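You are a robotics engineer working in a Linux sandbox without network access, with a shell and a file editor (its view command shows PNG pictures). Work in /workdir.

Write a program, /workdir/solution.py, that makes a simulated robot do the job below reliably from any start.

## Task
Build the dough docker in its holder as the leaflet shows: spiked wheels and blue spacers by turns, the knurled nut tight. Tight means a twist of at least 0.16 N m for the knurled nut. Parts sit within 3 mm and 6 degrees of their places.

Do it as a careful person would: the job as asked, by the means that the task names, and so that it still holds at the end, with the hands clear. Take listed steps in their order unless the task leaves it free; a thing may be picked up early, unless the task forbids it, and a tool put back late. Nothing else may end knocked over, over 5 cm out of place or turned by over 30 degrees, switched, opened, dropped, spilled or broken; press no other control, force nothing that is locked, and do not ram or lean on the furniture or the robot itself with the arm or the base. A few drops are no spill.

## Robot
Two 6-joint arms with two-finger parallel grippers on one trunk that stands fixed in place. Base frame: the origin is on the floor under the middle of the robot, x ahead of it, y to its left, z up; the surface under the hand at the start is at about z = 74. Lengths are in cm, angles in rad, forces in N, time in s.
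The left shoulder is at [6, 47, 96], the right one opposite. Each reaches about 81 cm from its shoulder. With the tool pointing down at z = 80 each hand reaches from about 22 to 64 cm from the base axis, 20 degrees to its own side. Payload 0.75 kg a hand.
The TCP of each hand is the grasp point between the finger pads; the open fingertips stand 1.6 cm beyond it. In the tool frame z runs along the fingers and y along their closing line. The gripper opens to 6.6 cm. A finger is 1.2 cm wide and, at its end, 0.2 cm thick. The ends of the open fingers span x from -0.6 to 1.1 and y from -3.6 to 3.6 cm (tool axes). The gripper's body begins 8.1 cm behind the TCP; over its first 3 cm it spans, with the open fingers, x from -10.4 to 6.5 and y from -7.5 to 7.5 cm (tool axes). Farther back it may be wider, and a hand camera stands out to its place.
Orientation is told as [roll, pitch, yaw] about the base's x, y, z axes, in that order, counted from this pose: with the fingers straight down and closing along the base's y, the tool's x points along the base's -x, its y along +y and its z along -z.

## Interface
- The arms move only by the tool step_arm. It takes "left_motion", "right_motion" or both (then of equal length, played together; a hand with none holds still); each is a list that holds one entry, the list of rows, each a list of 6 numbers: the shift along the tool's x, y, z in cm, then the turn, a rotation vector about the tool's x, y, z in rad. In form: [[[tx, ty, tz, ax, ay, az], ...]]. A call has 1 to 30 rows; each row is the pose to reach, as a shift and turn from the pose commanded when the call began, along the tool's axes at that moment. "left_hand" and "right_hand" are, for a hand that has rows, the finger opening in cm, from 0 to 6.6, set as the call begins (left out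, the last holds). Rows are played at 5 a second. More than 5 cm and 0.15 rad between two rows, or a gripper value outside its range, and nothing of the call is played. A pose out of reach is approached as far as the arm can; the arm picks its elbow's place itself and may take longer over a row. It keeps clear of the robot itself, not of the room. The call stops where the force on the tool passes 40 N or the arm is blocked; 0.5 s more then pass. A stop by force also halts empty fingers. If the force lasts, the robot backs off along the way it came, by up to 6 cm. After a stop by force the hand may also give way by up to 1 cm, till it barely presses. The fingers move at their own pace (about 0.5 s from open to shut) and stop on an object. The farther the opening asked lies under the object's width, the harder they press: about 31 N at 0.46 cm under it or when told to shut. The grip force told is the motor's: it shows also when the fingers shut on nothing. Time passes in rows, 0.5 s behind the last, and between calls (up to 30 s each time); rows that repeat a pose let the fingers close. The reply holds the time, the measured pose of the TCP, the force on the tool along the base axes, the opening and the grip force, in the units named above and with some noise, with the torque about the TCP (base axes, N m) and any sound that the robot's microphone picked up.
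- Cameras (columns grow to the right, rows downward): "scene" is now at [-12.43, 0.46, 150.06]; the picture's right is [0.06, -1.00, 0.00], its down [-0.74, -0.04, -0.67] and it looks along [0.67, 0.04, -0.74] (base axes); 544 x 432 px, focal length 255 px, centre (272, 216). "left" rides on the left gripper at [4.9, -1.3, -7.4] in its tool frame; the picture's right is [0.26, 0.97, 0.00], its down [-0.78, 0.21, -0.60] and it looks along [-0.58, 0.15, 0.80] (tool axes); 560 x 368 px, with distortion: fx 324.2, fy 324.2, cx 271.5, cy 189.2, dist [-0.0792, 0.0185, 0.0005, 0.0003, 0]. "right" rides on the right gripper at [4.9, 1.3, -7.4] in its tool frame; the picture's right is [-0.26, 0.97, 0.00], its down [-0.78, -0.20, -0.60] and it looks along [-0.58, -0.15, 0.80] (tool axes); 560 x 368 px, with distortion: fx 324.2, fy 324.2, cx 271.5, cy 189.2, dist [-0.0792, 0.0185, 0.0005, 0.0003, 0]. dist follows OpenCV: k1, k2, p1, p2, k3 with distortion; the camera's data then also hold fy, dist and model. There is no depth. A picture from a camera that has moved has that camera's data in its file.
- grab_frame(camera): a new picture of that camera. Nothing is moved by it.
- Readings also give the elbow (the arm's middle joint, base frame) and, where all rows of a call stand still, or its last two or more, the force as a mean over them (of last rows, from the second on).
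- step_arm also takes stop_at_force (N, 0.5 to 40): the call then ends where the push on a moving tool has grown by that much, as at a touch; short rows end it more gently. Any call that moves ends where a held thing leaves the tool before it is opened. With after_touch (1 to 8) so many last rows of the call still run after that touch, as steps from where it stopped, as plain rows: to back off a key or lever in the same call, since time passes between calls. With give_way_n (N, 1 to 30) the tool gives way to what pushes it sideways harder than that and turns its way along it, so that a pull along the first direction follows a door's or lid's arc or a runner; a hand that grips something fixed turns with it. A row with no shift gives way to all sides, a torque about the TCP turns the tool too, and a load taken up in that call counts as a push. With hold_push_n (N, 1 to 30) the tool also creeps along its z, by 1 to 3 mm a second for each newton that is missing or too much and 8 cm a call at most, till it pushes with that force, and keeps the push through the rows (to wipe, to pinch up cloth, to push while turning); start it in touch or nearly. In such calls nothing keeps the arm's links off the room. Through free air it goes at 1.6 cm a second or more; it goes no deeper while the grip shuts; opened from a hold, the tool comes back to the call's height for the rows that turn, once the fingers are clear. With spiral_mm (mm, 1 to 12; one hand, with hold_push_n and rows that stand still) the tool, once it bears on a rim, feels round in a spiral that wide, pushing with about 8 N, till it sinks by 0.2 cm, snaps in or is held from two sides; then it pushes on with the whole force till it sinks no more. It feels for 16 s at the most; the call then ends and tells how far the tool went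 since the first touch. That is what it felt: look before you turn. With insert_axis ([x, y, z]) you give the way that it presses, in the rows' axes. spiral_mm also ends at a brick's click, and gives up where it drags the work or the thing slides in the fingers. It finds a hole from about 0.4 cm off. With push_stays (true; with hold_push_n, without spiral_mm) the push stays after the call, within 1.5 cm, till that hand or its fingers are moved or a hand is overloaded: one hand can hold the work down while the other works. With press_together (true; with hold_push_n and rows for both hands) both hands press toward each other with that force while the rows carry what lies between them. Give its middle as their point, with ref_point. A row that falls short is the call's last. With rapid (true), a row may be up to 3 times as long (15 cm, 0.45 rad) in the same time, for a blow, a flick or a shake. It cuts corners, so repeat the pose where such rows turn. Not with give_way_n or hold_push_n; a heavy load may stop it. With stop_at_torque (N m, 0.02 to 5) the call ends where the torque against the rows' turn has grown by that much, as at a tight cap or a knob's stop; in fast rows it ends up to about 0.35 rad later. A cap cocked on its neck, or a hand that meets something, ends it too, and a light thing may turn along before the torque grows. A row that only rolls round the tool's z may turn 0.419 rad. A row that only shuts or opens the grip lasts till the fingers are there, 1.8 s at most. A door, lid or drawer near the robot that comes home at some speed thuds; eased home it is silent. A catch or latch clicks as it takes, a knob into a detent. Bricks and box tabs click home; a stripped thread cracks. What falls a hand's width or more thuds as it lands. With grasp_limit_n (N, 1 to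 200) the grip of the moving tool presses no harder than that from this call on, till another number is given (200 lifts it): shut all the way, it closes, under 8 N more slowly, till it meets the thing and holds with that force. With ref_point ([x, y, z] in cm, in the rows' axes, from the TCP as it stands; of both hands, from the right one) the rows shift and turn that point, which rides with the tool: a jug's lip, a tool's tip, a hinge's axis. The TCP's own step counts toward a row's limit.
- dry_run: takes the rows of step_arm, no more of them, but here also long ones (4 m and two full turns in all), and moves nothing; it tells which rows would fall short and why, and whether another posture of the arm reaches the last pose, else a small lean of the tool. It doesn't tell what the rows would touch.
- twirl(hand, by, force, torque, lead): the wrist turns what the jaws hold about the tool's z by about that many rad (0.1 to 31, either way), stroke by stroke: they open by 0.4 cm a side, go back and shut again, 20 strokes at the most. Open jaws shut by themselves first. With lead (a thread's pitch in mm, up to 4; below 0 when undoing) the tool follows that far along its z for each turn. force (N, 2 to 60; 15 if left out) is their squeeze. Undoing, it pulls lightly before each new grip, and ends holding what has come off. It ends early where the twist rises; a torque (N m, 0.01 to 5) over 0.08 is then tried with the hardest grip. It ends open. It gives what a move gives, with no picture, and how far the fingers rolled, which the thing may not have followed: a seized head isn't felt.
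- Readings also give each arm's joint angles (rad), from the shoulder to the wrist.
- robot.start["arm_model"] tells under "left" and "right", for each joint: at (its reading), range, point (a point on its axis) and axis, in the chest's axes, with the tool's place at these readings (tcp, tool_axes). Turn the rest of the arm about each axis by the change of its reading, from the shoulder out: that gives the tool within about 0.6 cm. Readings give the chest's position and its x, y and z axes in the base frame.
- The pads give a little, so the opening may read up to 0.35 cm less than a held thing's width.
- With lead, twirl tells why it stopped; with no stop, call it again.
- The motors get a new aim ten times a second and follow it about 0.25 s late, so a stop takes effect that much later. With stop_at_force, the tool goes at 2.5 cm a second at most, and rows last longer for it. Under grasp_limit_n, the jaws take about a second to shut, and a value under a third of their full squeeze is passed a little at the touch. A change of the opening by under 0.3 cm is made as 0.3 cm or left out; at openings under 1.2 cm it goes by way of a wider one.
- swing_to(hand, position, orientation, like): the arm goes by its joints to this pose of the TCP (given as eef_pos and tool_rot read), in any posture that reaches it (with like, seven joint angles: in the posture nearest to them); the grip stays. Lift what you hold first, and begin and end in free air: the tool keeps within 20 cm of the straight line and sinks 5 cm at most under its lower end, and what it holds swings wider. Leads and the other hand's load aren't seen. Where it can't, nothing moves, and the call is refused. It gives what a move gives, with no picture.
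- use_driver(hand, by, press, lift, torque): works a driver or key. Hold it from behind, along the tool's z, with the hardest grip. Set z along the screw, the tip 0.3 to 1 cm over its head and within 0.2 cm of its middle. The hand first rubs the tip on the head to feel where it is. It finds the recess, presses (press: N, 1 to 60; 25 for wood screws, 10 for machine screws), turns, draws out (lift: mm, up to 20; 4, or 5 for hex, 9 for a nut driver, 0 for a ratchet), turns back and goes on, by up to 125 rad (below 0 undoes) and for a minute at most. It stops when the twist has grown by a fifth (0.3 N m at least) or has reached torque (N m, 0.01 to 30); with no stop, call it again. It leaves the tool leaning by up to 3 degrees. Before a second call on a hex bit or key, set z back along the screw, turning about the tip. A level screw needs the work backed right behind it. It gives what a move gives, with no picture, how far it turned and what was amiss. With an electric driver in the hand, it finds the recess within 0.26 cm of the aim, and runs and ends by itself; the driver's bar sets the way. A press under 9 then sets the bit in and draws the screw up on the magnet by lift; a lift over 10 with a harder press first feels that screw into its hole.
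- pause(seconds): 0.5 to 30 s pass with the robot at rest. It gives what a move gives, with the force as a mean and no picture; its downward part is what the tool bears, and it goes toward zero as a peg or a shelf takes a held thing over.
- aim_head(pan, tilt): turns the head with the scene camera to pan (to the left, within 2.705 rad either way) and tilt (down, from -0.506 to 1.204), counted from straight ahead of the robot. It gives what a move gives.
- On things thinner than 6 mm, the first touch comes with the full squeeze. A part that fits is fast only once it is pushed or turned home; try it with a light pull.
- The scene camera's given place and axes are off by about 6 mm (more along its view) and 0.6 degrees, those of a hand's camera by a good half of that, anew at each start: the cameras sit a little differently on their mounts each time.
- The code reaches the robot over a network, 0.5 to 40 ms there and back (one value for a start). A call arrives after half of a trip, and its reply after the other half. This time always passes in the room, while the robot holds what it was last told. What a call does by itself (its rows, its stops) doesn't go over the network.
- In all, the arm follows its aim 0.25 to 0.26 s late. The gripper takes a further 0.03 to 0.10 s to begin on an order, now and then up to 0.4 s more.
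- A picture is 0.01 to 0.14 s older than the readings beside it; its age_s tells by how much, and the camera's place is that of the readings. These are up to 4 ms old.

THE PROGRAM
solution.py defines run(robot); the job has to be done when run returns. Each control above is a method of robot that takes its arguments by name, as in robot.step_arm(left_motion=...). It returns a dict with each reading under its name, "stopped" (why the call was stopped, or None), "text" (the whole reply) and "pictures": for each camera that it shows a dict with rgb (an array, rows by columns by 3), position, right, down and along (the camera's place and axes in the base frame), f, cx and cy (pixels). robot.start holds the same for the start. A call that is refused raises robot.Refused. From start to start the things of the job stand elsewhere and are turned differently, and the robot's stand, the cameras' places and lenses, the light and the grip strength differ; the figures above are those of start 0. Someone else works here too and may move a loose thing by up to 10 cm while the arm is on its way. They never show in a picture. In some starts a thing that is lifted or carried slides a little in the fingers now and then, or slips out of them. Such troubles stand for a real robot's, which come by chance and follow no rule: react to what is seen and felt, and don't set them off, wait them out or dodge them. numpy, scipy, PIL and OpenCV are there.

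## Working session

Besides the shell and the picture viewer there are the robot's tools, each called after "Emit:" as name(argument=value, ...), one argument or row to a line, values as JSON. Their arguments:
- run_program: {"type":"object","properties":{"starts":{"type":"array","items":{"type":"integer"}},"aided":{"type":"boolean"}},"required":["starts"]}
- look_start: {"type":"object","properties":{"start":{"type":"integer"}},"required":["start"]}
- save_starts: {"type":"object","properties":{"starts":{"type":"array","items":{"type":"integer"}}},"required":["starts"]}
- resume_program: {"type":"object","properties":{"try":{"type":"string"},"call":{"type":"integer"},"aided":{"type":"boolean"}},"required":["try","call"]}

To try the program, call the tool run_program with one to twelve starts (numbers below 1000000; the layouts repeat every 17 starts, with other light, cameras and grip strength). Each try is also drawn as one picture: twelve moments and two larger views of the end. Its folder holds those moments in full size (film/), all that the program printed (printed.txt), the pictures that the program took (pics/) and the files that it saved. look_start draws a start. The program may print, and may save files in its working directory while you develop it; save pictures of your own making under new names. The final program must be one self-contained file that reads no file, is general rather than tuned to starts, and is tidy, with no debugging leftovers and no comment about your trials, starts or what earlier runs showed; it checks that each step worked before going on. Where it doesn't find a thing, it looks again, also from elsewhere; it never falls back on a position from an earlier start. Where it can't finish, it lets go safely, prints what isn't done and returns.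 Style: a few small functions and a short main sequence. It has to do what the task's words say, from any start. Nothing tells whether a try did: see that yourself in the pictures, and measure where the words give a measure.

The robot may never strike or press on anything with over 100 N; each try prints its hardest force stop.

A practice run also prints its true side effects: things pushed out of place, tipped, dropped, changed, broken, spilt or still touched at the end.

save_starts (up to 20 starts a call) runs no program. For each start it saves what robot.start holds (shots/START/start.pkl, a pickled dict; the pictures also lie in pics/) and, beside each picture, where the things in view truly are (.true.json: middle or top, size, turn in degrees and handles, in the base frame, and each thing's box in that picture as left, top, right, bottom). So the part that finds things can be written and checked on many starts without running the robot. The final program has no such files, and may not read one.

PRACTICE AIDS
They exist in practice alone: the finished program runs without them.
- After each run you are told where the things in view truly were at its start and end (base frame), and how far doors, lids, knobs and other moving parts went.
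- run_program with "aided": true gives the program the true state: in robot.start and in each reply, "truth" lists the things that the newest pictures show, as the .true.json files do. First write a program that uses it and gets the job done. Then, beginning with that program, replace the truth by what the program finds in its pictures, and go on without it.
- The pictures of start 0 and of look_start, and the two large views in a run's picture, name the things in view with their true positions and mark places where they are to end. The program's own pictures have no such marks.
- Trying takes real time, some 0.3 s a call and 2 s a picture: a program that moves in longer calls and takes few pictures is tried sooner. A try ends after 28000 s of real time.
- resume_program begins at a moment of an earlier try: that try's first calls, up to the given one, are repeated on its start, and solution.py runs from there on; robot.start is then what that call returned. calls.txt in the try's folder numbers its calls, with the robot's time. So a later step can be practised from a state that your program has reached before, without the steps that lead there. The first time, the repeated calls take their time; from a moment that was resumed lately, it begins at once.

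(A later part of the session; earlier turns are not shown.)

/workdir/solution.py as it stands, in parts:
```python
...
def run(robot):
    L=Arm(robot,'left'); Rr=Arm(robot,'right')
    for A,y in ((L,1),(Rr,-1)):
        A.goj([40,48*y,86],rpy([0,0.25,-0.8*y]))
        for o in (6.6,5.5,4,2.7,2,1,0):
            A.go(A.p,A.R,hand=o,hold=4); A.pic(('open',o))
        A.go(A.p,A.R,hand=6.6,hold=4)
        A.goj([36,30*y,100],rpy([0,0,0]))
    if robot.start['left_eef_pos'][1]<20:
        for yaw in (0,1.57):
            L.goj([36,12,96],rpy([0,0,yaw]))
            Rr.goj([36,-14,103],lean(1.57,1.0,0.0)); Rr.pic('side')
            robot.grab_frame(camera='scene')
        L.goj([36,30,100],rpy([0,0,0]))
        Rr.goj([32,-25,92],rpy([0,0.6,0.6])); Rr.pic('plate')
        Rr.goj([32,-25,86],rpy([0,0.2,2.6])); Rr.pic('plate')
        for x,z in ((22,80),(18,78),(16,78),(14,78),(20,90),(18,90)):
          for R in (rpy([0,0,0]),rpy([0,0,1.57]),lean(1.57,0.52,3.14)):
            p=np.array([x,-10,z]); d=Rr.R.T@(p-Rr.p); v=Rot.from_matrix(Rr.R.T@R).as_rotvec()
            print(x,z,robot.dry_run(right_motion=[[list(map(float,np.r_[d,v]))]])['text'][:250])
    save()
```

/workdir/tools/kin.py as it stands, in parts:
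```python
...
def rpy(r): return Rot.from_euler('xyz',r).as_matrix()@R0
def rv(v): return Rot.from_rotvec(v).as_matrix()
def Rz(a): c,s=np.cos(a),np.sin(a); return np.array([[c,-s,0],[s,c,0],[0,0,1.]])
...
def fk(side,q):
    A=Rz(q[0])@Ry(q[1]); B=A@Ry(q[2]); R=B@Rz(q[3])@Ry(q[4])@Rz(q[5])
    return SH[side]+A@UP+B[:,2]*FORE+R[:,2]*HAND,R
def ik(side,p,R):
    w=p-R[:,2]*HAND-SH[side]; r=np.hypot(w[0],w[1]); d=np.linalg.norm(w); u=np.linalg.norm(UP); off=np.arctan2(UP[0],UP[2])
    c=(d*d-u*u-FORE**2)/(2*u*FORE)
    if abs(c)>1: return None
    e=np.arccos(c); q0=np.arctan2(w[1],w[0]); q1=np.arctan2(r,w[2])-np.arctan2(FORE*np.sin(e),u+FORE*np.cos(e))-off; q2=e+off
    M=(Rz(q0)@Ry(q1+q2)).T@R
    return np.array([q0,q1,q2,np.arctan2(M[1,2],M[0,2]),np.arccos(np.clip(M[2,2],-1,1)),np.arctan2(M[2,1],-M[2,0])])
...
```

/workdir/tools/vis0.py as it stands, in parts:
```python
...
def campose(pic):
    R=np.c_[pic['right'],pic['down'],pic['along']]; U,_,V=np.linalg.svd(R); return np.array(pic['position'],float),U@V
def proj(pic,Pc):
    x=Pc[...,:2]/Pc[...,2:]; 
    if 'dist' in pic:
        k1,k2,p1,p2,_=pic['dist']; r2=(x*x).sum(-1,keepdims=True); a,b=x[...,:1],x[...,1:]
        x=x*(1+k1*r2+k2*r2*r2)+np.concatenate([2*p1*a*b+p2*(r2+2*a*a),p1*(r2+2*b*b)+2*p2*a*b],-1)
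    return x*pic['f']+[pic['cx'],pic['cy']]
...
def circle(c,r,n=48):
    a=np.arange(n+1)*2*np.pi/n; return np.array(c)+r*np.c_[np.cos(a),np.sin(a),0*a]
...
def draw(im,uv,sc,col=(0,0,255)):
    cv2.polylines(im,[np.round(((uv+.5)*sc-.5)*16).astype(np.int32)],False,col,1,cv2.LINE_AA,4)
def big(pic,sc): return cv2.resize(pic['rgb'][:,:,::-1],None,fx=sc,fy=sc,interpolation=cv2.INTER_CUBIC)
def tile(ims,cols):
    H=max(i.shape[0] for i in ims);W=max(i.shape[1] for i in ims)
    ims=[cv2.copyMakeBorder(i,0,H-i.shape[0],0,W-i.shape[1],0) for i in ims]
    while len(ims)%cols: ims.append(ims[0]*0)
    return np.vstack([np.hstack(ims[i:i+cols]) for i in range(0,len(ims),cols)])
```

View /workdir/v/a.png

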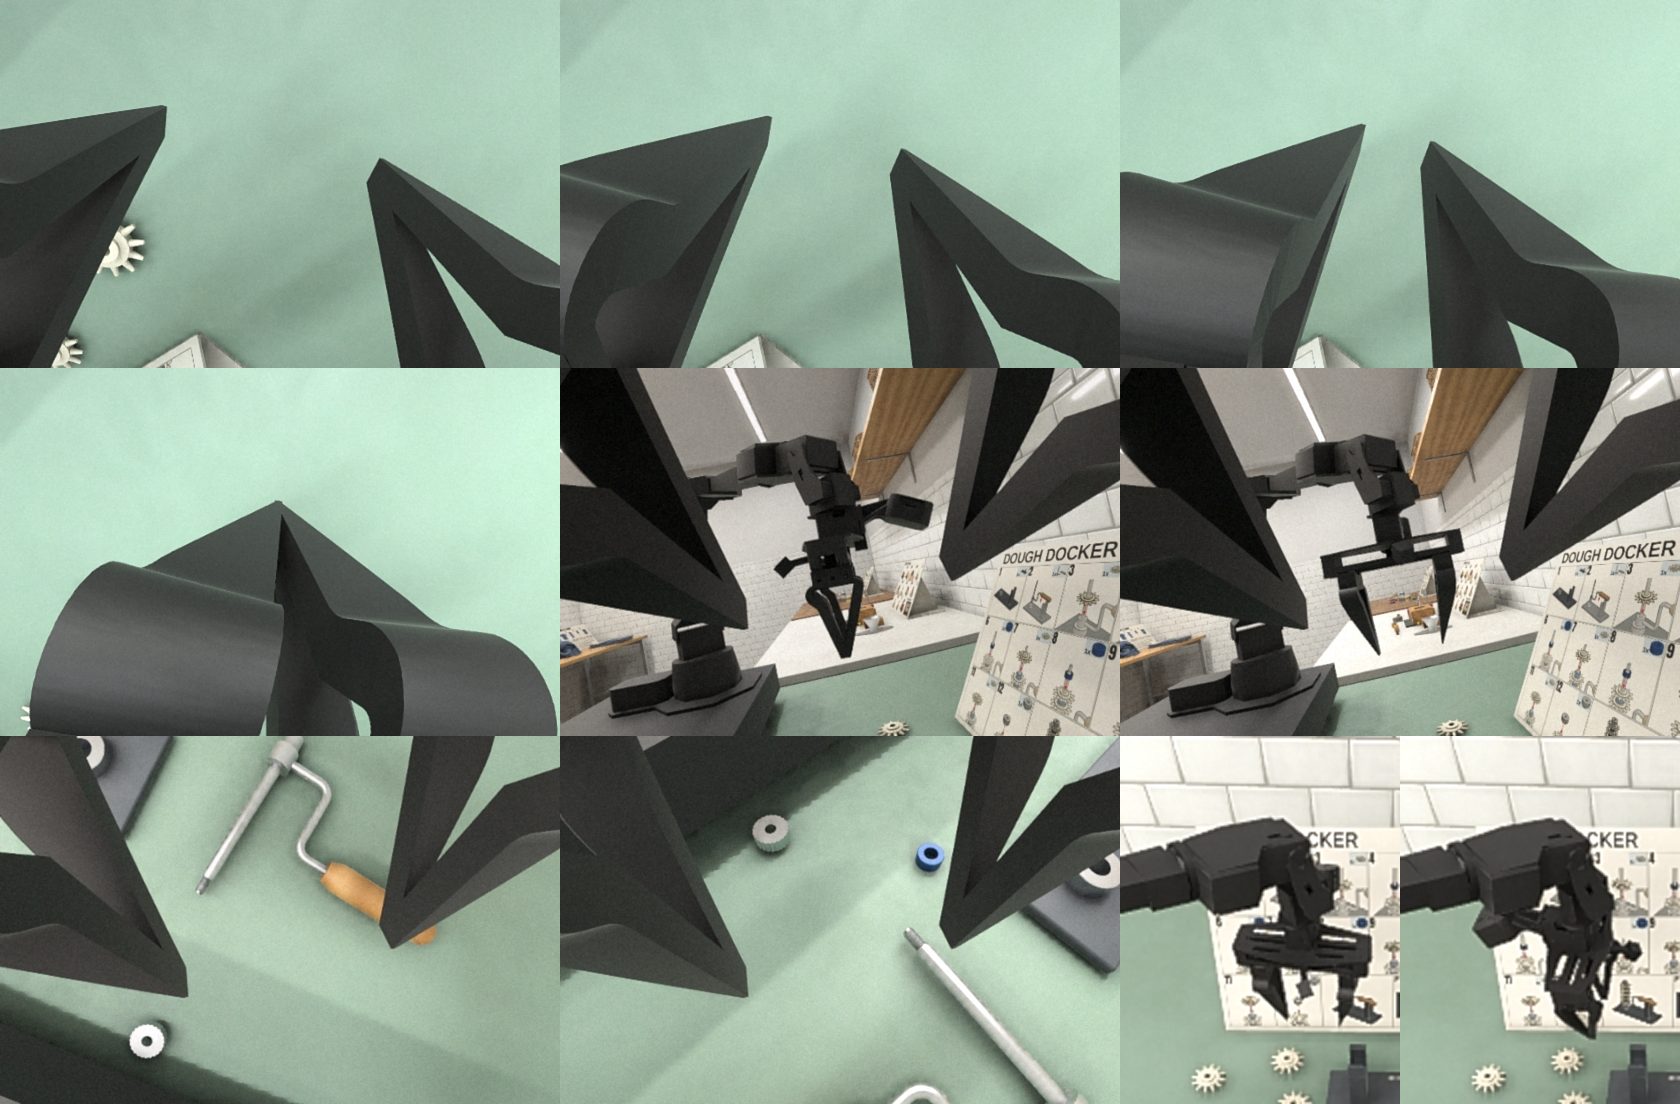

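```bash
cd /workdir; cat > /tmp/a.py <<'E'
import sys; sys.path.insert(0,'tools')
from vis0 import *
log=pickle.load(open('runs/011_start13/log.pkl','rb'))
pics=[e for e in log if e['kind']=='pic' and e['tag']=='side']
ims=[]
for e,ax in zip(pics,(0,1)):
    pic=e['pic']; p,R=campose(pic); tp=np.array(e['r']['left_eef_pos']); tR=rpy(e['r']['left_tool_rot'])
    S=24
    a,z=np.meshgrid(np.arange(-16*S,14*S)/S,np.arange(-26*S,5*S)/S)
    P=np.zeros(a.shape+(3,)); P[...,ax]=a; P[...,2]=z
    uv=proj(pic,(P@tR.T+tp-p)@R).astype(np.float32)
    im=cv2.remap(pic['rgb'][:,:,::-1].copy(),uv[...,0],uv[...,1],cv2.INTER_CUBIC)
    im=(255*(im/255.)**.5).astype(np.uint8)
    for k in range(-15,15,5): cv2.line(im,((k+16)*S,0),((k+16)*S,2000),(0,0,255),1); cv2.putText(im,str(k),((k+16)*S,12),0,.5,(255,0,0))
    for k in range(-25,5,5): cv2.line(im,(0,(k+26)*S),(2000,(k+26)*S),(0,0,255),1); cv2.putText(im,str(k),(0,(k+26)*S),0,.5,(255,0,0))
    ims.append(im)
cv2.imwrite('v/a.png',tile(ims,2))
E
python3 /tmp/a.py
```

```text
(no output)
```

View /workdir/v/a.png

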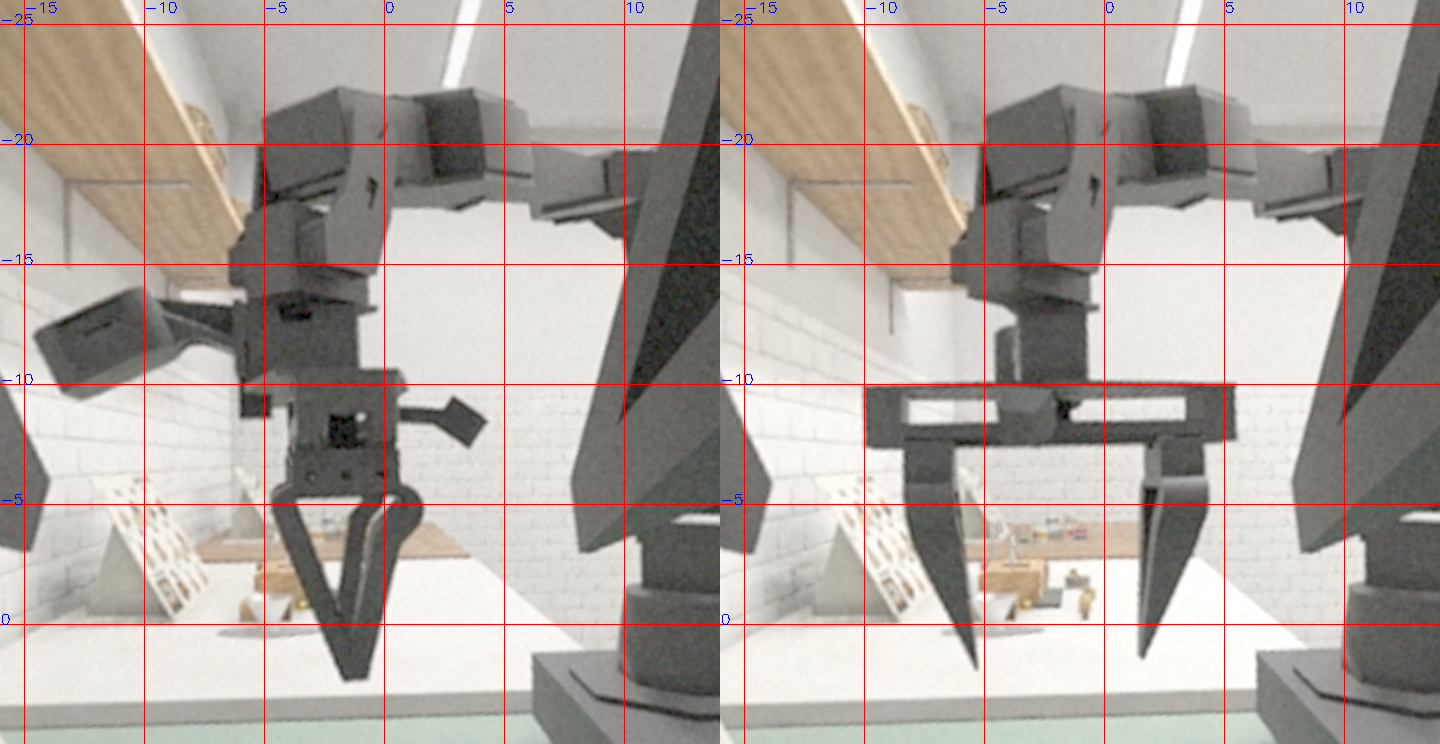

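```bash
cd /workdir; cat >> tools/vis0.py <<'E'
from scipy.optimize import least_squares
def feats(pic):
    a=cv2.GaussianBlur(pic['rgb'].astype(np.float32),(0,0),0.7)
    return a
def samp(img,uv):
    uv=uv.astype(np.float32); return cv2.remap(img,uv[...,0],uv[...,1],cv2.INTER_LINEAR,borderMode=cv2.BORDER_REPLICATE)
def hull_samples(P,step_fn,px=6):
    "P camera-frame vertices -> (i,j,t) along silhouette"
    x=(P[:,:2]/P[:,2:]*324).astype(np.float32)
    idx=cv2.convexHull(x,returnPoints=False,clockwise=False)[:,0]
    out=[]
    for i,j in zip(idx,np.roll(idx,-1)):
        n=int(min(60,max(1,np.linalg.norm(x[i]-x[j])/px)))
        for t in (np.arange(n)+.5)/n:
            t=t*P[i,2]/(t*P[i,2]+(1-t)*P[j,2]); out.append((i,j,t))
    o=np.array(out); return o[:,0].astype(int),o[:,1].astype(int),o[:,2:]
def search(img,uv,n,L,score,sig=None):
    t=np.arange(-L-1,L+1.01,0.5)
    prof=samp(img,uv[:,None]+t[None,:,None]*n[:,None])
    s=score(prof[:,:-4],prof[:,4:]); tt=t[2:-2]
    k=np.argmax(s*np.exp(-0.5*(tt/(sig or L))**2),1); k=np.clip(k,2,len(tt)-3); r=np.arange(len(k))
    for _ in range(2):
        k=np.clip(k+(s[r,k+1]>s[r,k])-(s[r,k-1]>s[r,k]).astype(int),2,len(tt)-3)
    a,b,c=s[r,k-2],s[r,k],s[r,k+2]
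    d=np.clip((a-c)/(2*np.minimum(a-2*b+c,-1e-6)),-1,1)
    return tt[k]+d,b
E
cat > /tmp/fing.py <<'E'
import sys; sys.path.insert(0,'tools')
from vis0 import *
data=[]
for ci,s in enumerate((2,13)):
    for e in pickle.load(open(f'runs/011_start{s}/log.pkl','rb')):
        if e['kind']=='pic' and e['tag'][0]=='open':
            o=e['r'][e['side']+'_opening']
            pic=e['pic']; p,R=campose(pic); tp=np.array(e['r'][e['side']+'_eef_pos']); tR=rpy(e['r'][e['side']+'_tool_rot'])
            print(s,e['side'],e['tag'][1],o,tR.T@(p-tp))
            if e['tag'][1]>0.5: data.append((ci*2+(e['side']=='right'),o,pic,feats(pic),e['side']))
def nominal(side):
    s=1 if side=='right' else -1
    R=np.c_[[-0.256*s,0.9665,0.001],[-0.776,-0.206*s,-0.597],[-0.577,-0.153*s,0.802]]; U,_,V=np.linalg.svd(R)
    return np.array([4.86,1.3*s,-7.4]),U@V
def finger(m,o,sg):
    hw,th,y0,xa,xb,yi,yo,xo=m
    P=np.array([[hw,y0,1.6],[-hw,y0,1.6],[hw,y0+th,1.6],[-hw,y0+th,1.6],[xa,yi,-2],[-xb,yi,-2],[xo,yo,-2],[-xb,yo,-2]])
    return (P+[0,o/2,0])*[1,sg,1]
x=np.r_[0.4,0.15,0,1.5,1.5,0.1,1.5,1.5,np.zeros(24)]
def pts(x,d,sg):
    c,R=nominal(d[4]); k=8+6*d[0]
    return (finger(x[:8],d[1],sg)-c-x[k:k+3])@(R@rv(x[k+3:k+6]))
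for L in (25,20,12,6,4,3,3):
    obs=[]
    for d in data:
        for sg in (1,-1):
            P=pts(x,d,sg); i,j,t=hull_samples(P,None,4); Q=P[i]*(1-t)+P[j]*t
            uv=proj(d[2],Q); T=proj(d[2],Q+(P[j]-P[i])*1e-3)-uv; T/=np.linalg.norm(T,axis=1)[:,None]; n=np.c_[T[:,1],-T[:,0]]
            z=finger(x[:8],d[1],sg)[:,2]; zz=z[i]*(1-t[:,0])+z[j]*t[:,0]
            k=(uv>5).all(1)&(uv<[555,363]).all(1)&(zz>-1.0)
            off,sc=search(d[3],uv[k],n[k],L,lambda a,b:(b-a)[...,1])
            g=sc>15
            obs.append((d,sg,i[k][g],j[k][g],t[k][g],(uv[k]+n[k]*off[:,None])[g],n[k][g]))
    def res(x):
        r=[]
        for d,sg,i,j,t,u,n in obs:
            P=pts(x,d,sg); r.append(((proj(d[2],P[i]*(1-t)+P[j]*t)-u)*n).sum(1))
        return np.r_[np.concatenate(r),(x[8:].reshape(4,6)/[.3,.3,.3,.005,.005,.005]).ravel()*2]
    x=least_squares(res,x,loss='soft_l1',f_scale=L/8).x; print(L,np.median(abs(res(x))),x[:8])
print(x[8:].reshape(4,6))
ims=[]
for d in data[0:6:2]+data[18:24:2]:
    im=big(d[2],2)
    for o in obs:
        if o[0] is d:
            P=pts(x,d,o[1]); i,j,t=hull_samples(P,None,4)
            draw(im,proj(d[2],P[i]*(1-t)+P[j]*t),2)
    ims.append(im[100:560,200:800])
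cv2.imwrite('v/a.png',tile(ims,3))
E
python3 /tmp/fing.py
```

```text
2 left 6.6 6.59 [ 4.84  -1.448 -7.368]
2 left 5.5 5.5 [ 4.847 -1.491 -7.398]
2 left 4 4.0 [ 4.837 -1.489 -7.4  ]
2 left 2.7 2.7 [ 4.828 -1.475 -7.423]
2 left 2 2.0 [ 4.848 -1.483 -7.399]
2 left 1 0.99 [ 4.836 -1.483 -7.412]
2 left 0 0.0 [ 4.866 -1.448 -7.393]
2 right 6.6 6.59 [ 4.856  1.29  -7.378]
2 right 5.5 5.5 [ 4.846  1.296 -7.369]
2 right 4 4.0 [ 4.836  1.282 -7.367]
2 right 2.7 2.7 [ 4.831  1.283 -7.37 ]
2 right 2 2.0 [ 4.826  1.283 -7.387]
2 right 1 0.99 [ 4.83   1.269 -7.352]
2 right 0 0.0 [ 4.833  1.269 -7.362]
13 left 6.6 6.6 [ 5.007 -1.332 -7.373]
13 left 5.5 5.51 [ 4.981 -1.32  -7.369]
13 left 4 4.0 [ 5.001 -1.34  -7.344]
13 left 2.7 2.7 [ 5.002 -1.333 -7.34 ]
13 left 2 2.01 [ 4.995 -1.326 -7.342]
13 left 1 1.0 [ 5.016 -1.319 -7.344]
13 left 0 0.0 [ 4.981 -1.332 -7.33 ]
13 right 6.6 6.6 [ 4.808  1.304 -7.365]
13 right 5.5 5.51 [ 4.824  1.291 -7.393]
13 right 4 4.0 [ 4.823  1.305 -7.392]
13 right 2.7 2.7 [ 4.826  1.291 -7.402]
13 right 2 2.01 [ 4.819  1.298 -7.404]
13 right 1 1.0 [ 4.855  1.303 -7.423]
13 right 0 0.0 [ 4.846  1.288 -7.384]
25 0.19625379412351007 [ 0.482  0.268 -0.013  1.153  1.802  0.327  1.675  1.298]
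20 0.09349567009610538 [ 0.496  0.183 -0.008  0.331  1.765  0.344  1.773  1.212]
12 0.08873606965483062 [ 0.5    0.167 -0.007 -1.576  1.768  0.345  1.779  1.205]
6 0.08348732579011112 [ 0.5    0.167 -0.007 -4.243  1.769  0.345  1.78   1.204]
4 0.09471058342522186 [ 0.476  0.167 -0.008 -0.98   2.066  0.363  1.767  1.183]
3 0.09232169924224387 [ 0.501  0.169 -0.007 -6.596  1.756  0.345  1.779  1.202]
3 0.09288453105397307 [ 0.441  0.166 -0.007  0.517 -0.062  0.378  1.76   1.151]
[[-0.63   0.016  0.367 -0.002 -0.003  0.004]
 [-0.052  0.146  0.102  0.005  0.003  0.007]
 [-0.253 -0.012  0.274  0.003  0.001 -0.   ]
 [-0.055  0.064 -0.108 -0.002  0.002 -0.006]]
```

View /workdir/v/a.png

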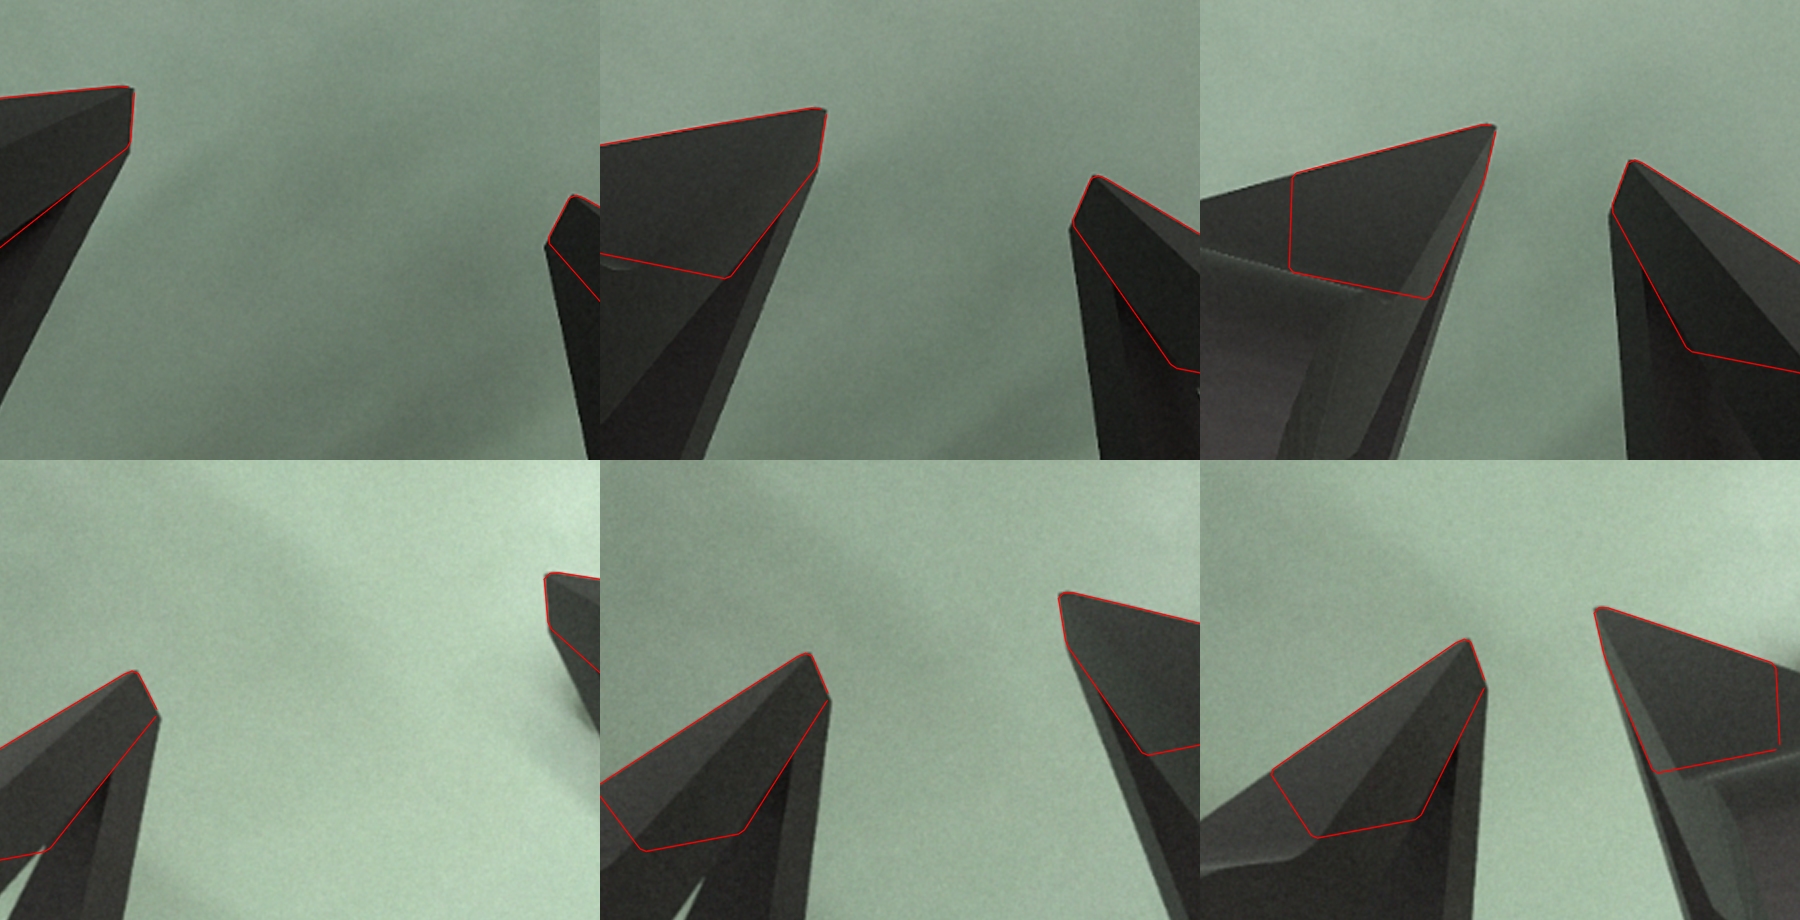

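```bash
cd /workdir; cat >> tools/vis0.py <<'E'
def nominal(side):
    s=1 if side=='right' else -1
    R=np.c_[[-0.256*s,0.9665,0.001],[-0.776,-0.206*s,-0.597],[-0.577,-0.153*s,0.802]]; U,_,V=np.linalg.svd(R)
    return np.array([4.86,1.3*s,-7.4]),U@V
def box(x0,x1,y0,y1,z0,z1): return np.array([[x,y,z] for x in(x0,x1) for y in(y0,y1) for z in(z0,z1)],float)
def outline(pic,P,px=5):
    i,j,t=hull_samples(P,None,px); Q=P[i]*(1-t)+P[j]*t
    uv=proj(pic,Q); T=proj(pic,Q+(P[j]-P[i])*1e-3)-uv; T/=np.linalg.norm(T,axis=1)[:,None]+1e-12
    return i,j,t,uv,np.c_[T[:,1],-T[:,0]]
E
cat > /tmp/hold.py <<'E'
import sys; sys.path.insert(0,'tools')
from vis0 import *
import scipy.sparse as sp
data=[]
for s,H in ((2,(38,1,-90)),(13,(38.3,0.1,91))):
    log=[e for e in pickle.load(open(f'runs/010_start{s}/log.pkl','rb')) if e['kind']=='pic']
    for side in ('left','right'):
        es=[e for e in log if e['side']==side]
        g=np.sort([e['pic']['rgb'].mean(2) for e in es[:14]],0)[-2]
        dark=cv2.morphologyEx((g<85).astype(np.uint8),cv2.MORPH_OPEN,np.ones((7,7))); dark=cv2.dilate(dark,np.ones((11,11)))
        for e in es:
            f=feats(e['pic']); p,R=campose(e['pic']); HR=Rz(np.radians(H[2])); Hp=np.array([H[0],H[1],74])
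            gr=f[...,1]-(f[...,0]+f[...,2])/2
            data.append(dict(s=s,side=side,e=e,pic=e['pic'],f=np.dstack([f.mean(2),gr]),mask=dark,p=HR.T@(p-Hp),R=HR.T@R,HR=HR,Hp=Hp))
def model(m):
    t,sx,sz,R,r,fx0,fx1,fw,ft=m; b=0.06
    plate=np.vstack([box(-12.5,12.5,-5,5,b*2,t-b*2),box(-12.5+b*2,12.5-b*2,-5+b*2,5-b*2,0,t)])
    return [plate,box(fx0,fx1,-fw,fw,t,ft),circle([sx,0,sz],R,40)[:-1],circle([sx,0,sz],r,24)[:-1]]
m=np.array([1.0,-8.3,2.5,1.8,0.8,6,9,2.2,10.5])
for d in data:
    # coarse: rotation shift by correlation
    P=(model(m)[0]-d['p'])@d['R']; M=np.zeros((368,560),np.float32)
    i,j,t,uv,n=outline(d['pic'],P); cv2.fillPoly(M,[uv.astype(np.int32)],1)
    T=cv2.dilate(M,np.ones((21,21)))-2*M+cv2.erode(M,np.ones((21,21)))
    G=np.clip(d['f'][...,1]/(d['f'][...,0]+10)/0.1,0,1)*2-1; G[d['mask']>0]=0
    c=cv2.matchTemplate(cv2.copyMakeBorder(G,45,45,45,45,0),T,cv2.TM_CCORR); dy,dx=np.array(np.unravel_index(c.argmax(),c.shape))-45
    d['R']=d['R']@rv([dy/330,-dx/330,0])
def pts(m,d,v,k): return (model(m)[k]-d['p']-v[:3])@(d['R']@rv(v[3:]))
V=np.zeros((len(data),6))
for it,L in enumerate((14,10,7,5,4,3,3)):
    obs=[]
    for a,d in enumerate(data):
        polys=[]
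        O=[outline(d['pic'],pts(m,d,V[a],k),5 if k<2 else 3) for k in range(4)]
        for k,(i,j,t,uv,n) in enumerate(O):
            good=(uv>6).all(1)&(uv<[554,362]).all(1); good[good]=d['mask'][uv[good,1].astype(int),uv[good,0].astype(int)]==0
            if k!=1: good&=np.array([cv2.pointPolygonTest(O[1][3].astype(np.float32),tuple(map(float,u)),True)<-4 for u in uv])
            else: good&=np.array([cv2.pointPolygonTest(O[0][3].astype(np.float32),tuple(map(float,u)),True)<-4 for u in uv])
            if good.sum()<3: continue
            sc=[lambda a,b:(b-a)[...,1]*3,lambda a,b:(b-a)[...,1]*3,lambda a,b:(a-b)[...,0],lambda a,b:(b-a)[...,0]][k]
            off,s=search(d['f'],uv[good],n[good],L,sc); g=s>10
            obs.append((a,k,i[good][g],j[good][g],t[good][g],(uv[good]+n[good]*off[:,None])[g],n[good][g]))
    def res(x):
        m=x[:9];V=x[9:].reshape(-1,6); r=[]; M=model(m)
        for a,k,i,j,t,u,n in obs:
            d=data[a]; P=(M[k]-d['p']-V[a,:3])@(d['R']@rv(V[a,3:])); r.append(((proj(d['pic'],P[i]*(1-t)+P[j]*t)-u)*n).sum(1))
        return np.r_[np.concatenate(r),(V/[1,1,1,.05,.05,.05]).ravel()*L/3]
    N=sum(len(o[2]) for o in obs); S=sp.lil_matrix((N+V.size,9+V.size),dtype=int); r0=0
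    for o in obs:
        S[r0:r0+len(o[2]),:9]=1; S[r0:r0+len(o[2]),9+6*o[0]:15+6*o[0]]=1; r0+=len(o[2])
    for k in range(V.size): S[N+k,9+k]=1
    x=np.r_[m,V.ravel()]
    sol=least_squares(res,x,loss='cauchy',f_scale=L/6,jac_sparsity=S,x_scale='jac',max_nfev=25); x=sol.x; m=x[:9];V=x[9:].reshape(-1,6)
    print(L,np.median(abs(sol.fun[:N])),m)
out=[];ims=[]
for a,d in enumerate(data):
    p=d['HR']@(d['p']+V[a,:3])+d['Hp']; R=d['HR']@d['R']@rv(V[a,3:]); out.append(dict(s=d['s'],side=d['side'],r=d['e']['r'],tag=d['e']['tag'],p=p,R=R,cam=campose(d['pic']),cmd=(d['e']['p'],d['e']['R'])))
    im=big(d['pic'],1)
    for k in range(4): draw(im,outline(d['pic'],pts(m,d,V[a],k))[3],1)
    if a%7==0: ims.append(im)
pickle.dump(out,open('/tmp/true.pkl','wb'))
cv2.imwrite('v/a.png',tile(ims[:9],3))
E
time python3 /tmp/hold.py
```

```text
14 0.5840164865680443 [ 1.05  -7.596  2.473  1.693  0.683  6.037  8.471  2.244 10.784]
10 0.32729714305339663 [ 0.964 -7.545  2.522  1.794  0.843  6.035  8.424  2.183 10.825]
7 0.31379786486523736 [ 0.943 -7.537  2.514  1.793  0.844  6.027  8.432  2.169 10.806]
5 0.29619914752179777 [ 0.923 -7.534  2.5    1.792  0.845  6.026  8.429  2.182 10.793]
4 0.2804922217676699 [ 0.908 -7.533  2.487  1.792  0.845  6.017  8.43   2.18  10.793]
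3 0.2646334191026456 [ 0.895 -7.533  2.476  1.791  0.845  6.014  8.429  2.183 10.782]
3 0.25909134895577557 [ 0.884 -7.532  2.466  1.791  0.845  6.014  8.427  2.183 10.769]
real	0m36.626s
user	0m53.822s
sys	0m0.252s
```

View /workdir/v/a.png

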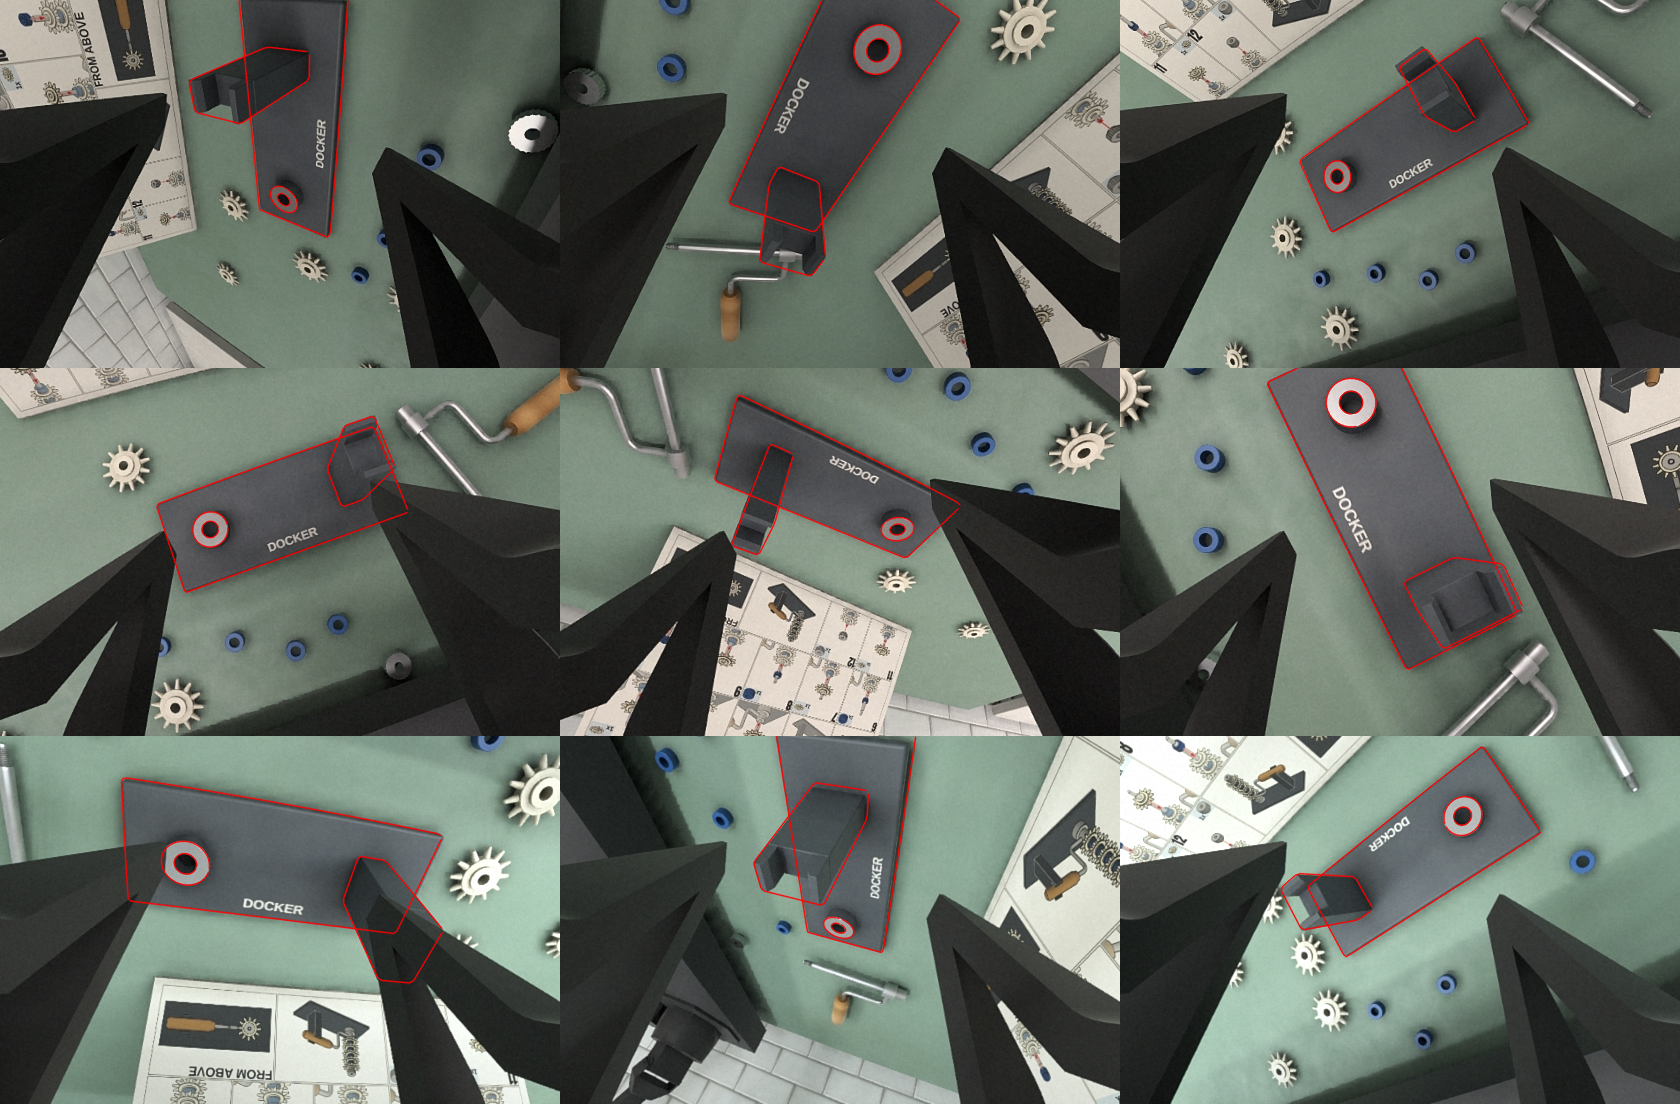

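```bash
cd /workdir; cat > /tmp/err.py <<'E'
import sys; sys.path.insert(0,'tools')
from vis0 import *
D=pickle.load(open('/tmp/true.pkl','rb'))
for s in (2,13):
  for side in('left','right'):
    ds=[d for d in D if d['s']==s and d['side']==side]
    c,C=nominal(side)
    print(s,side)
    for d in ds:
        tp=np.array(d['r'][side+'_eef_pos']); tR=rpy(d['r'][side+'_tool_rot']); q=ik(side,tp,tR); d['q']=q; d['tp']=tp; d['tR']=tR
        Rt=d['R']@C.T; pt=d['p']-Rt@c
        if s==2: print('  ',np.round(q,2),'dp',np.round(pt-tp,2),'drot',np.round(np.degrees(Rot.from_matrix(Rt@tR.T).as_rotvec()),1),'dq',np.round(np.degrees(ik(side,pt,Rt)-q),1) if ik(side,pt,Rt) is not None else None)
    def resid(x,mode):
        r=[]
        for d in ds:
            if mode=='joint': p,R=fk(side,d['q']+x[6:12])
            if mode=='world': p,R=d['tp']+x[6:9],rv(x[9:12])@d['tR']
            if mode=='both': p,R=fk(side,d['q']+x[6:12]); p=p+x[12:15]; R=rv(x[15:18])@R
            r.append(np.r_[p+R@(c+x[:3])-d['p'],Rot.from_matrix(R@C@rv(x[3:6])@d['R'].T).as_rotvec()*30])
        return np.r_[np.ravel(r),x*np.r_[[.1]*3,[10]*3,[.01]*12]]
    for mode in('joint','world','both'):
        sol=least_squares(resid,np.zeros(18),args=(mode,),loss='soft_l1',f_scale=.2); r=sol.fun[:-18].reshape(-1,6)
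        print(mode,np.round(np.sqrt((r**2).mean(0)),2),np.round(sol.x,3))
E
python3 /tmp/err.py
```

```text
2 left
   [-1.4   0.94  0.56  0.55  1.57 -2.68] dp [ 0.12 -0.53  0.2 ] drot [ 0.6 -1.9 -2.3] dq [-0.5  0.9 -1.4  1.8 -0.4  2.1]
   [-1.14  0.14  2.02  0.11  0.44 -1.38] dp [-0.02 -1.24 -0.07] drot [ 0.8 -2.5 -4.4] dq [-0.9  1.7 -2.   1.1 -0.1  3.5]
   [-1.08  0.84  0.73  0.01  1.62 -1.12] dp [ 0.28 -0.51 -0.68] drot [ 0.5 -2.5 -2.9] dq [-0.9  1.1 -0.7  2.5 -1.2  1.9]
   [-1.07  0.34  1.51 -0.06  1.1  -0.86] dp [ 0.27 -0.63 -0.34] drot [ 0.1 -3.  -3.6] dq [-1.   0.7 -0.3  2.4 -1.7  2.1]
   [-0.86  0.5   1.32 -0.28  1.3  -0.35] dp [ 0.21 -0.39 -0.87] drot [ 0.4 -2.9 -3.1] dq [-1.1  0.7  0.1  2.4 -2.   2. ]
   [-1.14  0.7   1.01  0.15  1.54 -0.48] dp [ 0.13 -0.58 -0.42] drot [-0.1 -2.9 -3.7] dq [-1.2  0.   1.   2.8 -2.6  1.7]
   [-0.77  0.68  1.09 -0.32  1.5   0.11] dp [-0.04 -0.37 -1.17] drot [ 0.3 -3.4 -3.1] dq [-1.4  0.   1.5  2.7 -3.2  2.2]
   [-0.97  0.45  1.31  0.02  1.39  0.3 ] dp [ 0.1  -0.86 -0.66] drot [ 1.  -3.5 -3.2] dq [-1.9  1.  -0.2  3.5 -1.9  0.5]
   [-1.17  0.65  0.96  0.26  1.71  0.18] dp [ 0.14 -0.83 -0.43] drot [ 0.4 -2.9 -2.9] dq [-1.4  0.9 -0.3  3.  -1.7  1. ]
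   [-0.52  0.64  1.15 -0.41  1.55  1.24] dp [-0.38 -0.51 -1.1 ] drot [ 2.2 -3.3 -2.7] dq [-2.1 -0.3  1.6  3.6 -2.8  0.9]
   [-0.9   0.2   1.84  0.06  0.83  0.88] dp [-0.16 -1.05 -0.55] drot [ 1.  -3.6 -4. ] dq [-2.2  1.   0.3  4.2 -2.6 -0.3]
   [-0.81  0.62  0.95  0.    1.58  1.53] dp [-0.07 -0.25 -1.03] drot [ 0.5 -2.8 -1.9] dq [-1.1 -1.1  3.9  2.3 -4.4  0.7]
   [-0.77  0.53  1.27 -0.12  1.09  2.51] dp [-0.29 -0.22 -1.42] drot [ 0.5 -2.5 -2.4] dq [-1.  -0.1  3.1  1.6 -4.3  1.6]
   [-1.36  0.76  0.77  0.67  1.52  2.61] dp [ 0.16 -0.34  0.42] drot [-0.2 -1.7 -2.4] dq [-0.3 -1.1  1.8  1.5 -2.4  0.8]
   [-1.36  0.78  0.75  0.67  1.53  2.62] dp [ 0.12 -0.36  0.47] drot [-0.2 -1.7 -2.5] dq [-0.3 -1.1  1.8  1.4 -2.4  0.9]
   [-1.36  0.77  0.76  0.67  1.53  2.62] dp [ 0.13 -0.41  0.45] drot [-0.1 -1.6 -2.6] dq [-0.3 -0.9  1.4  1.4 -2.2  1.2]
   [-1.36  0.76  0.77  0.67  1.53  2.62] dp [ 0.14 -0.36  0.44] drot [-0.2 -1.6 -2.5] dq [-0.3 -1.   1.7  1.4 -2.3  1. ]
   [-1.36  0.79  0.75  0.67  1.53  2.63] dp [ 0.08 -0.36  0.44] drot [-0.1 -1.6 -2.5] dq [-0.4 -1.1  1.9  1.5 -2.4  0.9]
   [-1.36  0.79  0.75  0.67  1.53  2.63] dp [ 0.14 -0.38  0.49] drot [-0.2 -1.5 -2.4] dq [-0.3 -1.   1.5  1.3 -2.2  1. ]
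   [-1.36  0.79  0.76  0.67  1.53  2.62] dp [ 0.15 -0.38  0.55] drot [-0.3 -1.5 -2.6] dq [-0.3 -1.2  1.7  1.3 -2.4  1.1]
joint [0.13 0.22 0.31 0.24 0.11 0.21] [-0.195 -0.169  1.055 -0.004  0.009  0.007 -0.02  -0.006 -0.008  0.041 -0.008  0.025  0.     0.     0.     0.     0.     0.   ]
world [0.12 0.21 0.58 0.4  0.11 0.36] [-0.122 -0.112  0.501 -0.005  0.004  0.013 -0.053 -0.505  0.149 -0.001 -0.042 -0.04   0.     0.     0.     0.     0.     0.   ]
both [0.11 0.17 0.22 0.21 0.1  0.17] [-0.28  -0.227  0.839 -0.004  0.011  0.008 -0.014 -0.005 -0.012  0.069 -0.014  0.041 -0.727 -0.184 -0.46  -0.009  0.03   0.011]
2 right
   [ 0.91  0.48  1.43  0.02  0.82 -2.76] dp [ 0.31  0.24 -0.32] drot [-0.1 -0.5 -4.3] dq [ 0.8  0.8 -0.7 -3.4 -0.3  6.8]
   [ 1.32  0.79  0.71 -0.67  1.66 -1.86] dp [0.37 0.28 0.29] drot [ 2.2 -3.1 -3.6] dq [ 0.4  1.4 -2.2 -2.4  0.8  4.2]
   [ 1.12  0.88  0.55 -0.41  1.71 -1.82] dp [ 0.51  0.18 -0.08] drot [ 0.4 -2.7 -4.6] dq [ 0.3  3.  -5.1 -2.4  2.3  3.9]
   [ 0.99  0.44  1.37 -0.17  1.22 -1.11] dp [ 0.51 -0.11 -0.13] drot [-0.6 -0.4 -4.3] dq [-0.1  1.2 -1.6 -1.2  1.5  4.3]
   [ 1.28  0.56  1.27 -0.48  1.4  -0.34] dp [ 0.27 -0.1   0.15] drot [ 1.3 -1.3 -3.7] dq [-0.1  0.2 -0.4 -0.5  0.5  4. ]
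   [ 0.93  0.23  1.77 -0.01  0.88 -0.69] dp [ 0.21 -0.   -0.24] drot [-0.9  1.1 -4. ] dq [ 0.1  1.1 -1.4 -0.9  1.8  4.6]
   [ 1.17  0.75  0.91 -0.3   1.62 -0.36] dp [ 0.37 -0.14  0.01] drot [ 0.1 -1.3 -4.2] dq [-0.2  0.8 -1.2 -0.6  1.1  3.9]
   [ 1.    0.18  1.66 -0.04  1.14 -0.37] dp [ 0.25 -0.2  -0.09] drot [-0.5  0.6 -4.4] dq [-0.2  0.6 -0.7 -0.5  1.1  4.3]
   [ 1.25  0.29  1.5  -0.2   1.25  0.51] dp [ 0.22 -0.09 -0.22] drot [ 1.2 -0.2 -3.9] dq [-0.2 -0.2  0.7 -0.3 -1.   4.1]
   [0.79 0.43 1.34 0.43 1.32 0.43] dp [-0.1  -0.3  -0.72] drot [-1.1  1.4 -4.4] dq [-0.1 -0.4  1.9  0.  -1.6  4. ]
   [ 1.38  0.6   1.22 -0.38  1.29  1.38] dp [-0.13 -0.21 -0.12] drot [ 3.2 -0.6 -2.4] dq [ 0.2 -1.9  3.7 -0.7 -3.7  4.4]
   [1.13 0.73 0.71 0.02 1.69 1.11] dp [-0.02 -0.29 -0.19] drot [ 1.2 -0.6 -4.6] dq [-0.1 -2.8  5.5 -0.2 -4.1  4.5]
   [1.13 0.87 0.42 0.04 1.76 1.51] dp [-0.13 -0.17 -0.26] drot [ 1.5 -1.  -4.7] dq [ 0.3 -5.5 11.  -0.8 -7.4  4.6]
   [0.97 0.39 1.68 0.14 0.5  2.53] dp [-0.06  0.33 -0.19] drot [ 1.3  0.2 -3.6] dq [ 0.9  0.2  0.6 -3.3 -2.1  7. ]
   [0.96 0.39 1.68 0.14 0.5  2.53] dp [-0.04  0.27 -0.19] drot [ 1.4  0.2 -3.6] dq [ 0.8  0.1  0.8 -2.9 -2.3  6.6]
   [0.97 0.36 1.7  0.14 0.5  2.55] dp [-0.03  0.33 -0.2 ] drot [ 1.4  0.3 -3.5] dq [ 0.8  0.2  0.5 -3.  -2.   6.7]
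   [0.97 0.39 1.68 0.13 0.5  2.55] dp [-0.06  0.29 -0.2 ] drot [ 1.4  0.3 -3.5] dq [ 0.8  0.1  0.7 -2.8 -2.2  6.5]
   [0.96 0.36 1.7  0.14 0.49 2.53] dp [-0.04  0.36 -0.23] drot [ 1.3  0.3 -3.5] dq [ 0.9  0.3  0.4 -3.2 -2.   6.9]
   [0.96 0.36 1.68 0.14 0.5  2.54] dp [-0.11  0.29 -0.22] drot [ 1.5  0.2 -3.5] dq [ 0.9  0.1  0.9 -3.4 -2.4  7.1]
   [0.96 0.39 1.7  0.14 0.49 2.53] dp [-0.03  0.33 -0.2 ] drot [ 1.2  0.3 -3.5] dq [ 0.8  0.3  0.4 -3.  -1.9  6.7]
joint [0.1  0.13 0.1  0.13 0.07 0.15] [ 0.085 -0.283  0.131  0.016  0.012  0.009  0.006 -0.     0.003 -0.024 -0.007  0.086  0.     0.     0.     0.     0.     0.   ]
world [0.09 0.08 0.16 0.16 0.06 0.2 ] [-0.054  0.094  0.158  0.016 -0.045  0.095  0.084  0.011  0.023 -0.011 -0.024  0.03   0.     0.     0.     0.     0.     0.   ]
both [0.1  0.11 0.11 0.12 0.06 0.13] [ 0.066 -0.314  0.189  0.017  0.015  0.01   0.008  0.002 -0.    -0.024 -0.009  0.096  0.038 -0.198  0.072 -0.005 -0.     0.008]
13 left
joint [0.1  0.11 0.18 0.1  0.13 0.11] [-0.115 -0.381  0.258  0.007  0.01   0.007  0.001 -0.005  0.009 -0.01  -0.004  0.092  0.     0.     0.     0.     0.     0.   ]
world [0.07 0.13 0.17 0.08 0.1  0.15] [-0.007  0.16   0.394  0.008 -0.052  0.098 -0.226  0.015  0.079 -0.008  0.008  0.018  0.     0.     0.     0.     0.     0.   ]
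both [0.07 0.12 0.17 0.07 0.09 0.11] [-0.176 -0.364  0.449  0.009  0.013  0.009  0.002  0.004  0.004 -0.007 -0.007  0.107 -0.22   0.072  0.532 -0.007  0.002  0.015]
13 right
joint [0.07 0.23 0.09 0.52 0.06 0.18] [ 0.076  0.318 -0.382  0.008 -0.01  -0.008 -0.001  0.019 -0.02  -0.016  0.039 -0.038  0.     0.     0.     0.     0.     0.   ]
world [0.08 0.23 0.22 0.53 0.18 0.45] [ 0.014  0.125 -0.043  0.009 -0.002 -0.018  0.039 -0.356 -0.178 -0.044  0.003  0.026  0.     0.     0.     0.     0.     0.   ]
both [0.06 0.21 0.08 0.52 0.06 0.18] [ 0.075  0.333 -0.412  0.008 -0.01  -0.007 -0.     0.016 -0.008 -0.012  0.042 -0.039  0.273  0.286  0.219  0.009 -0.008 -0.001]
```

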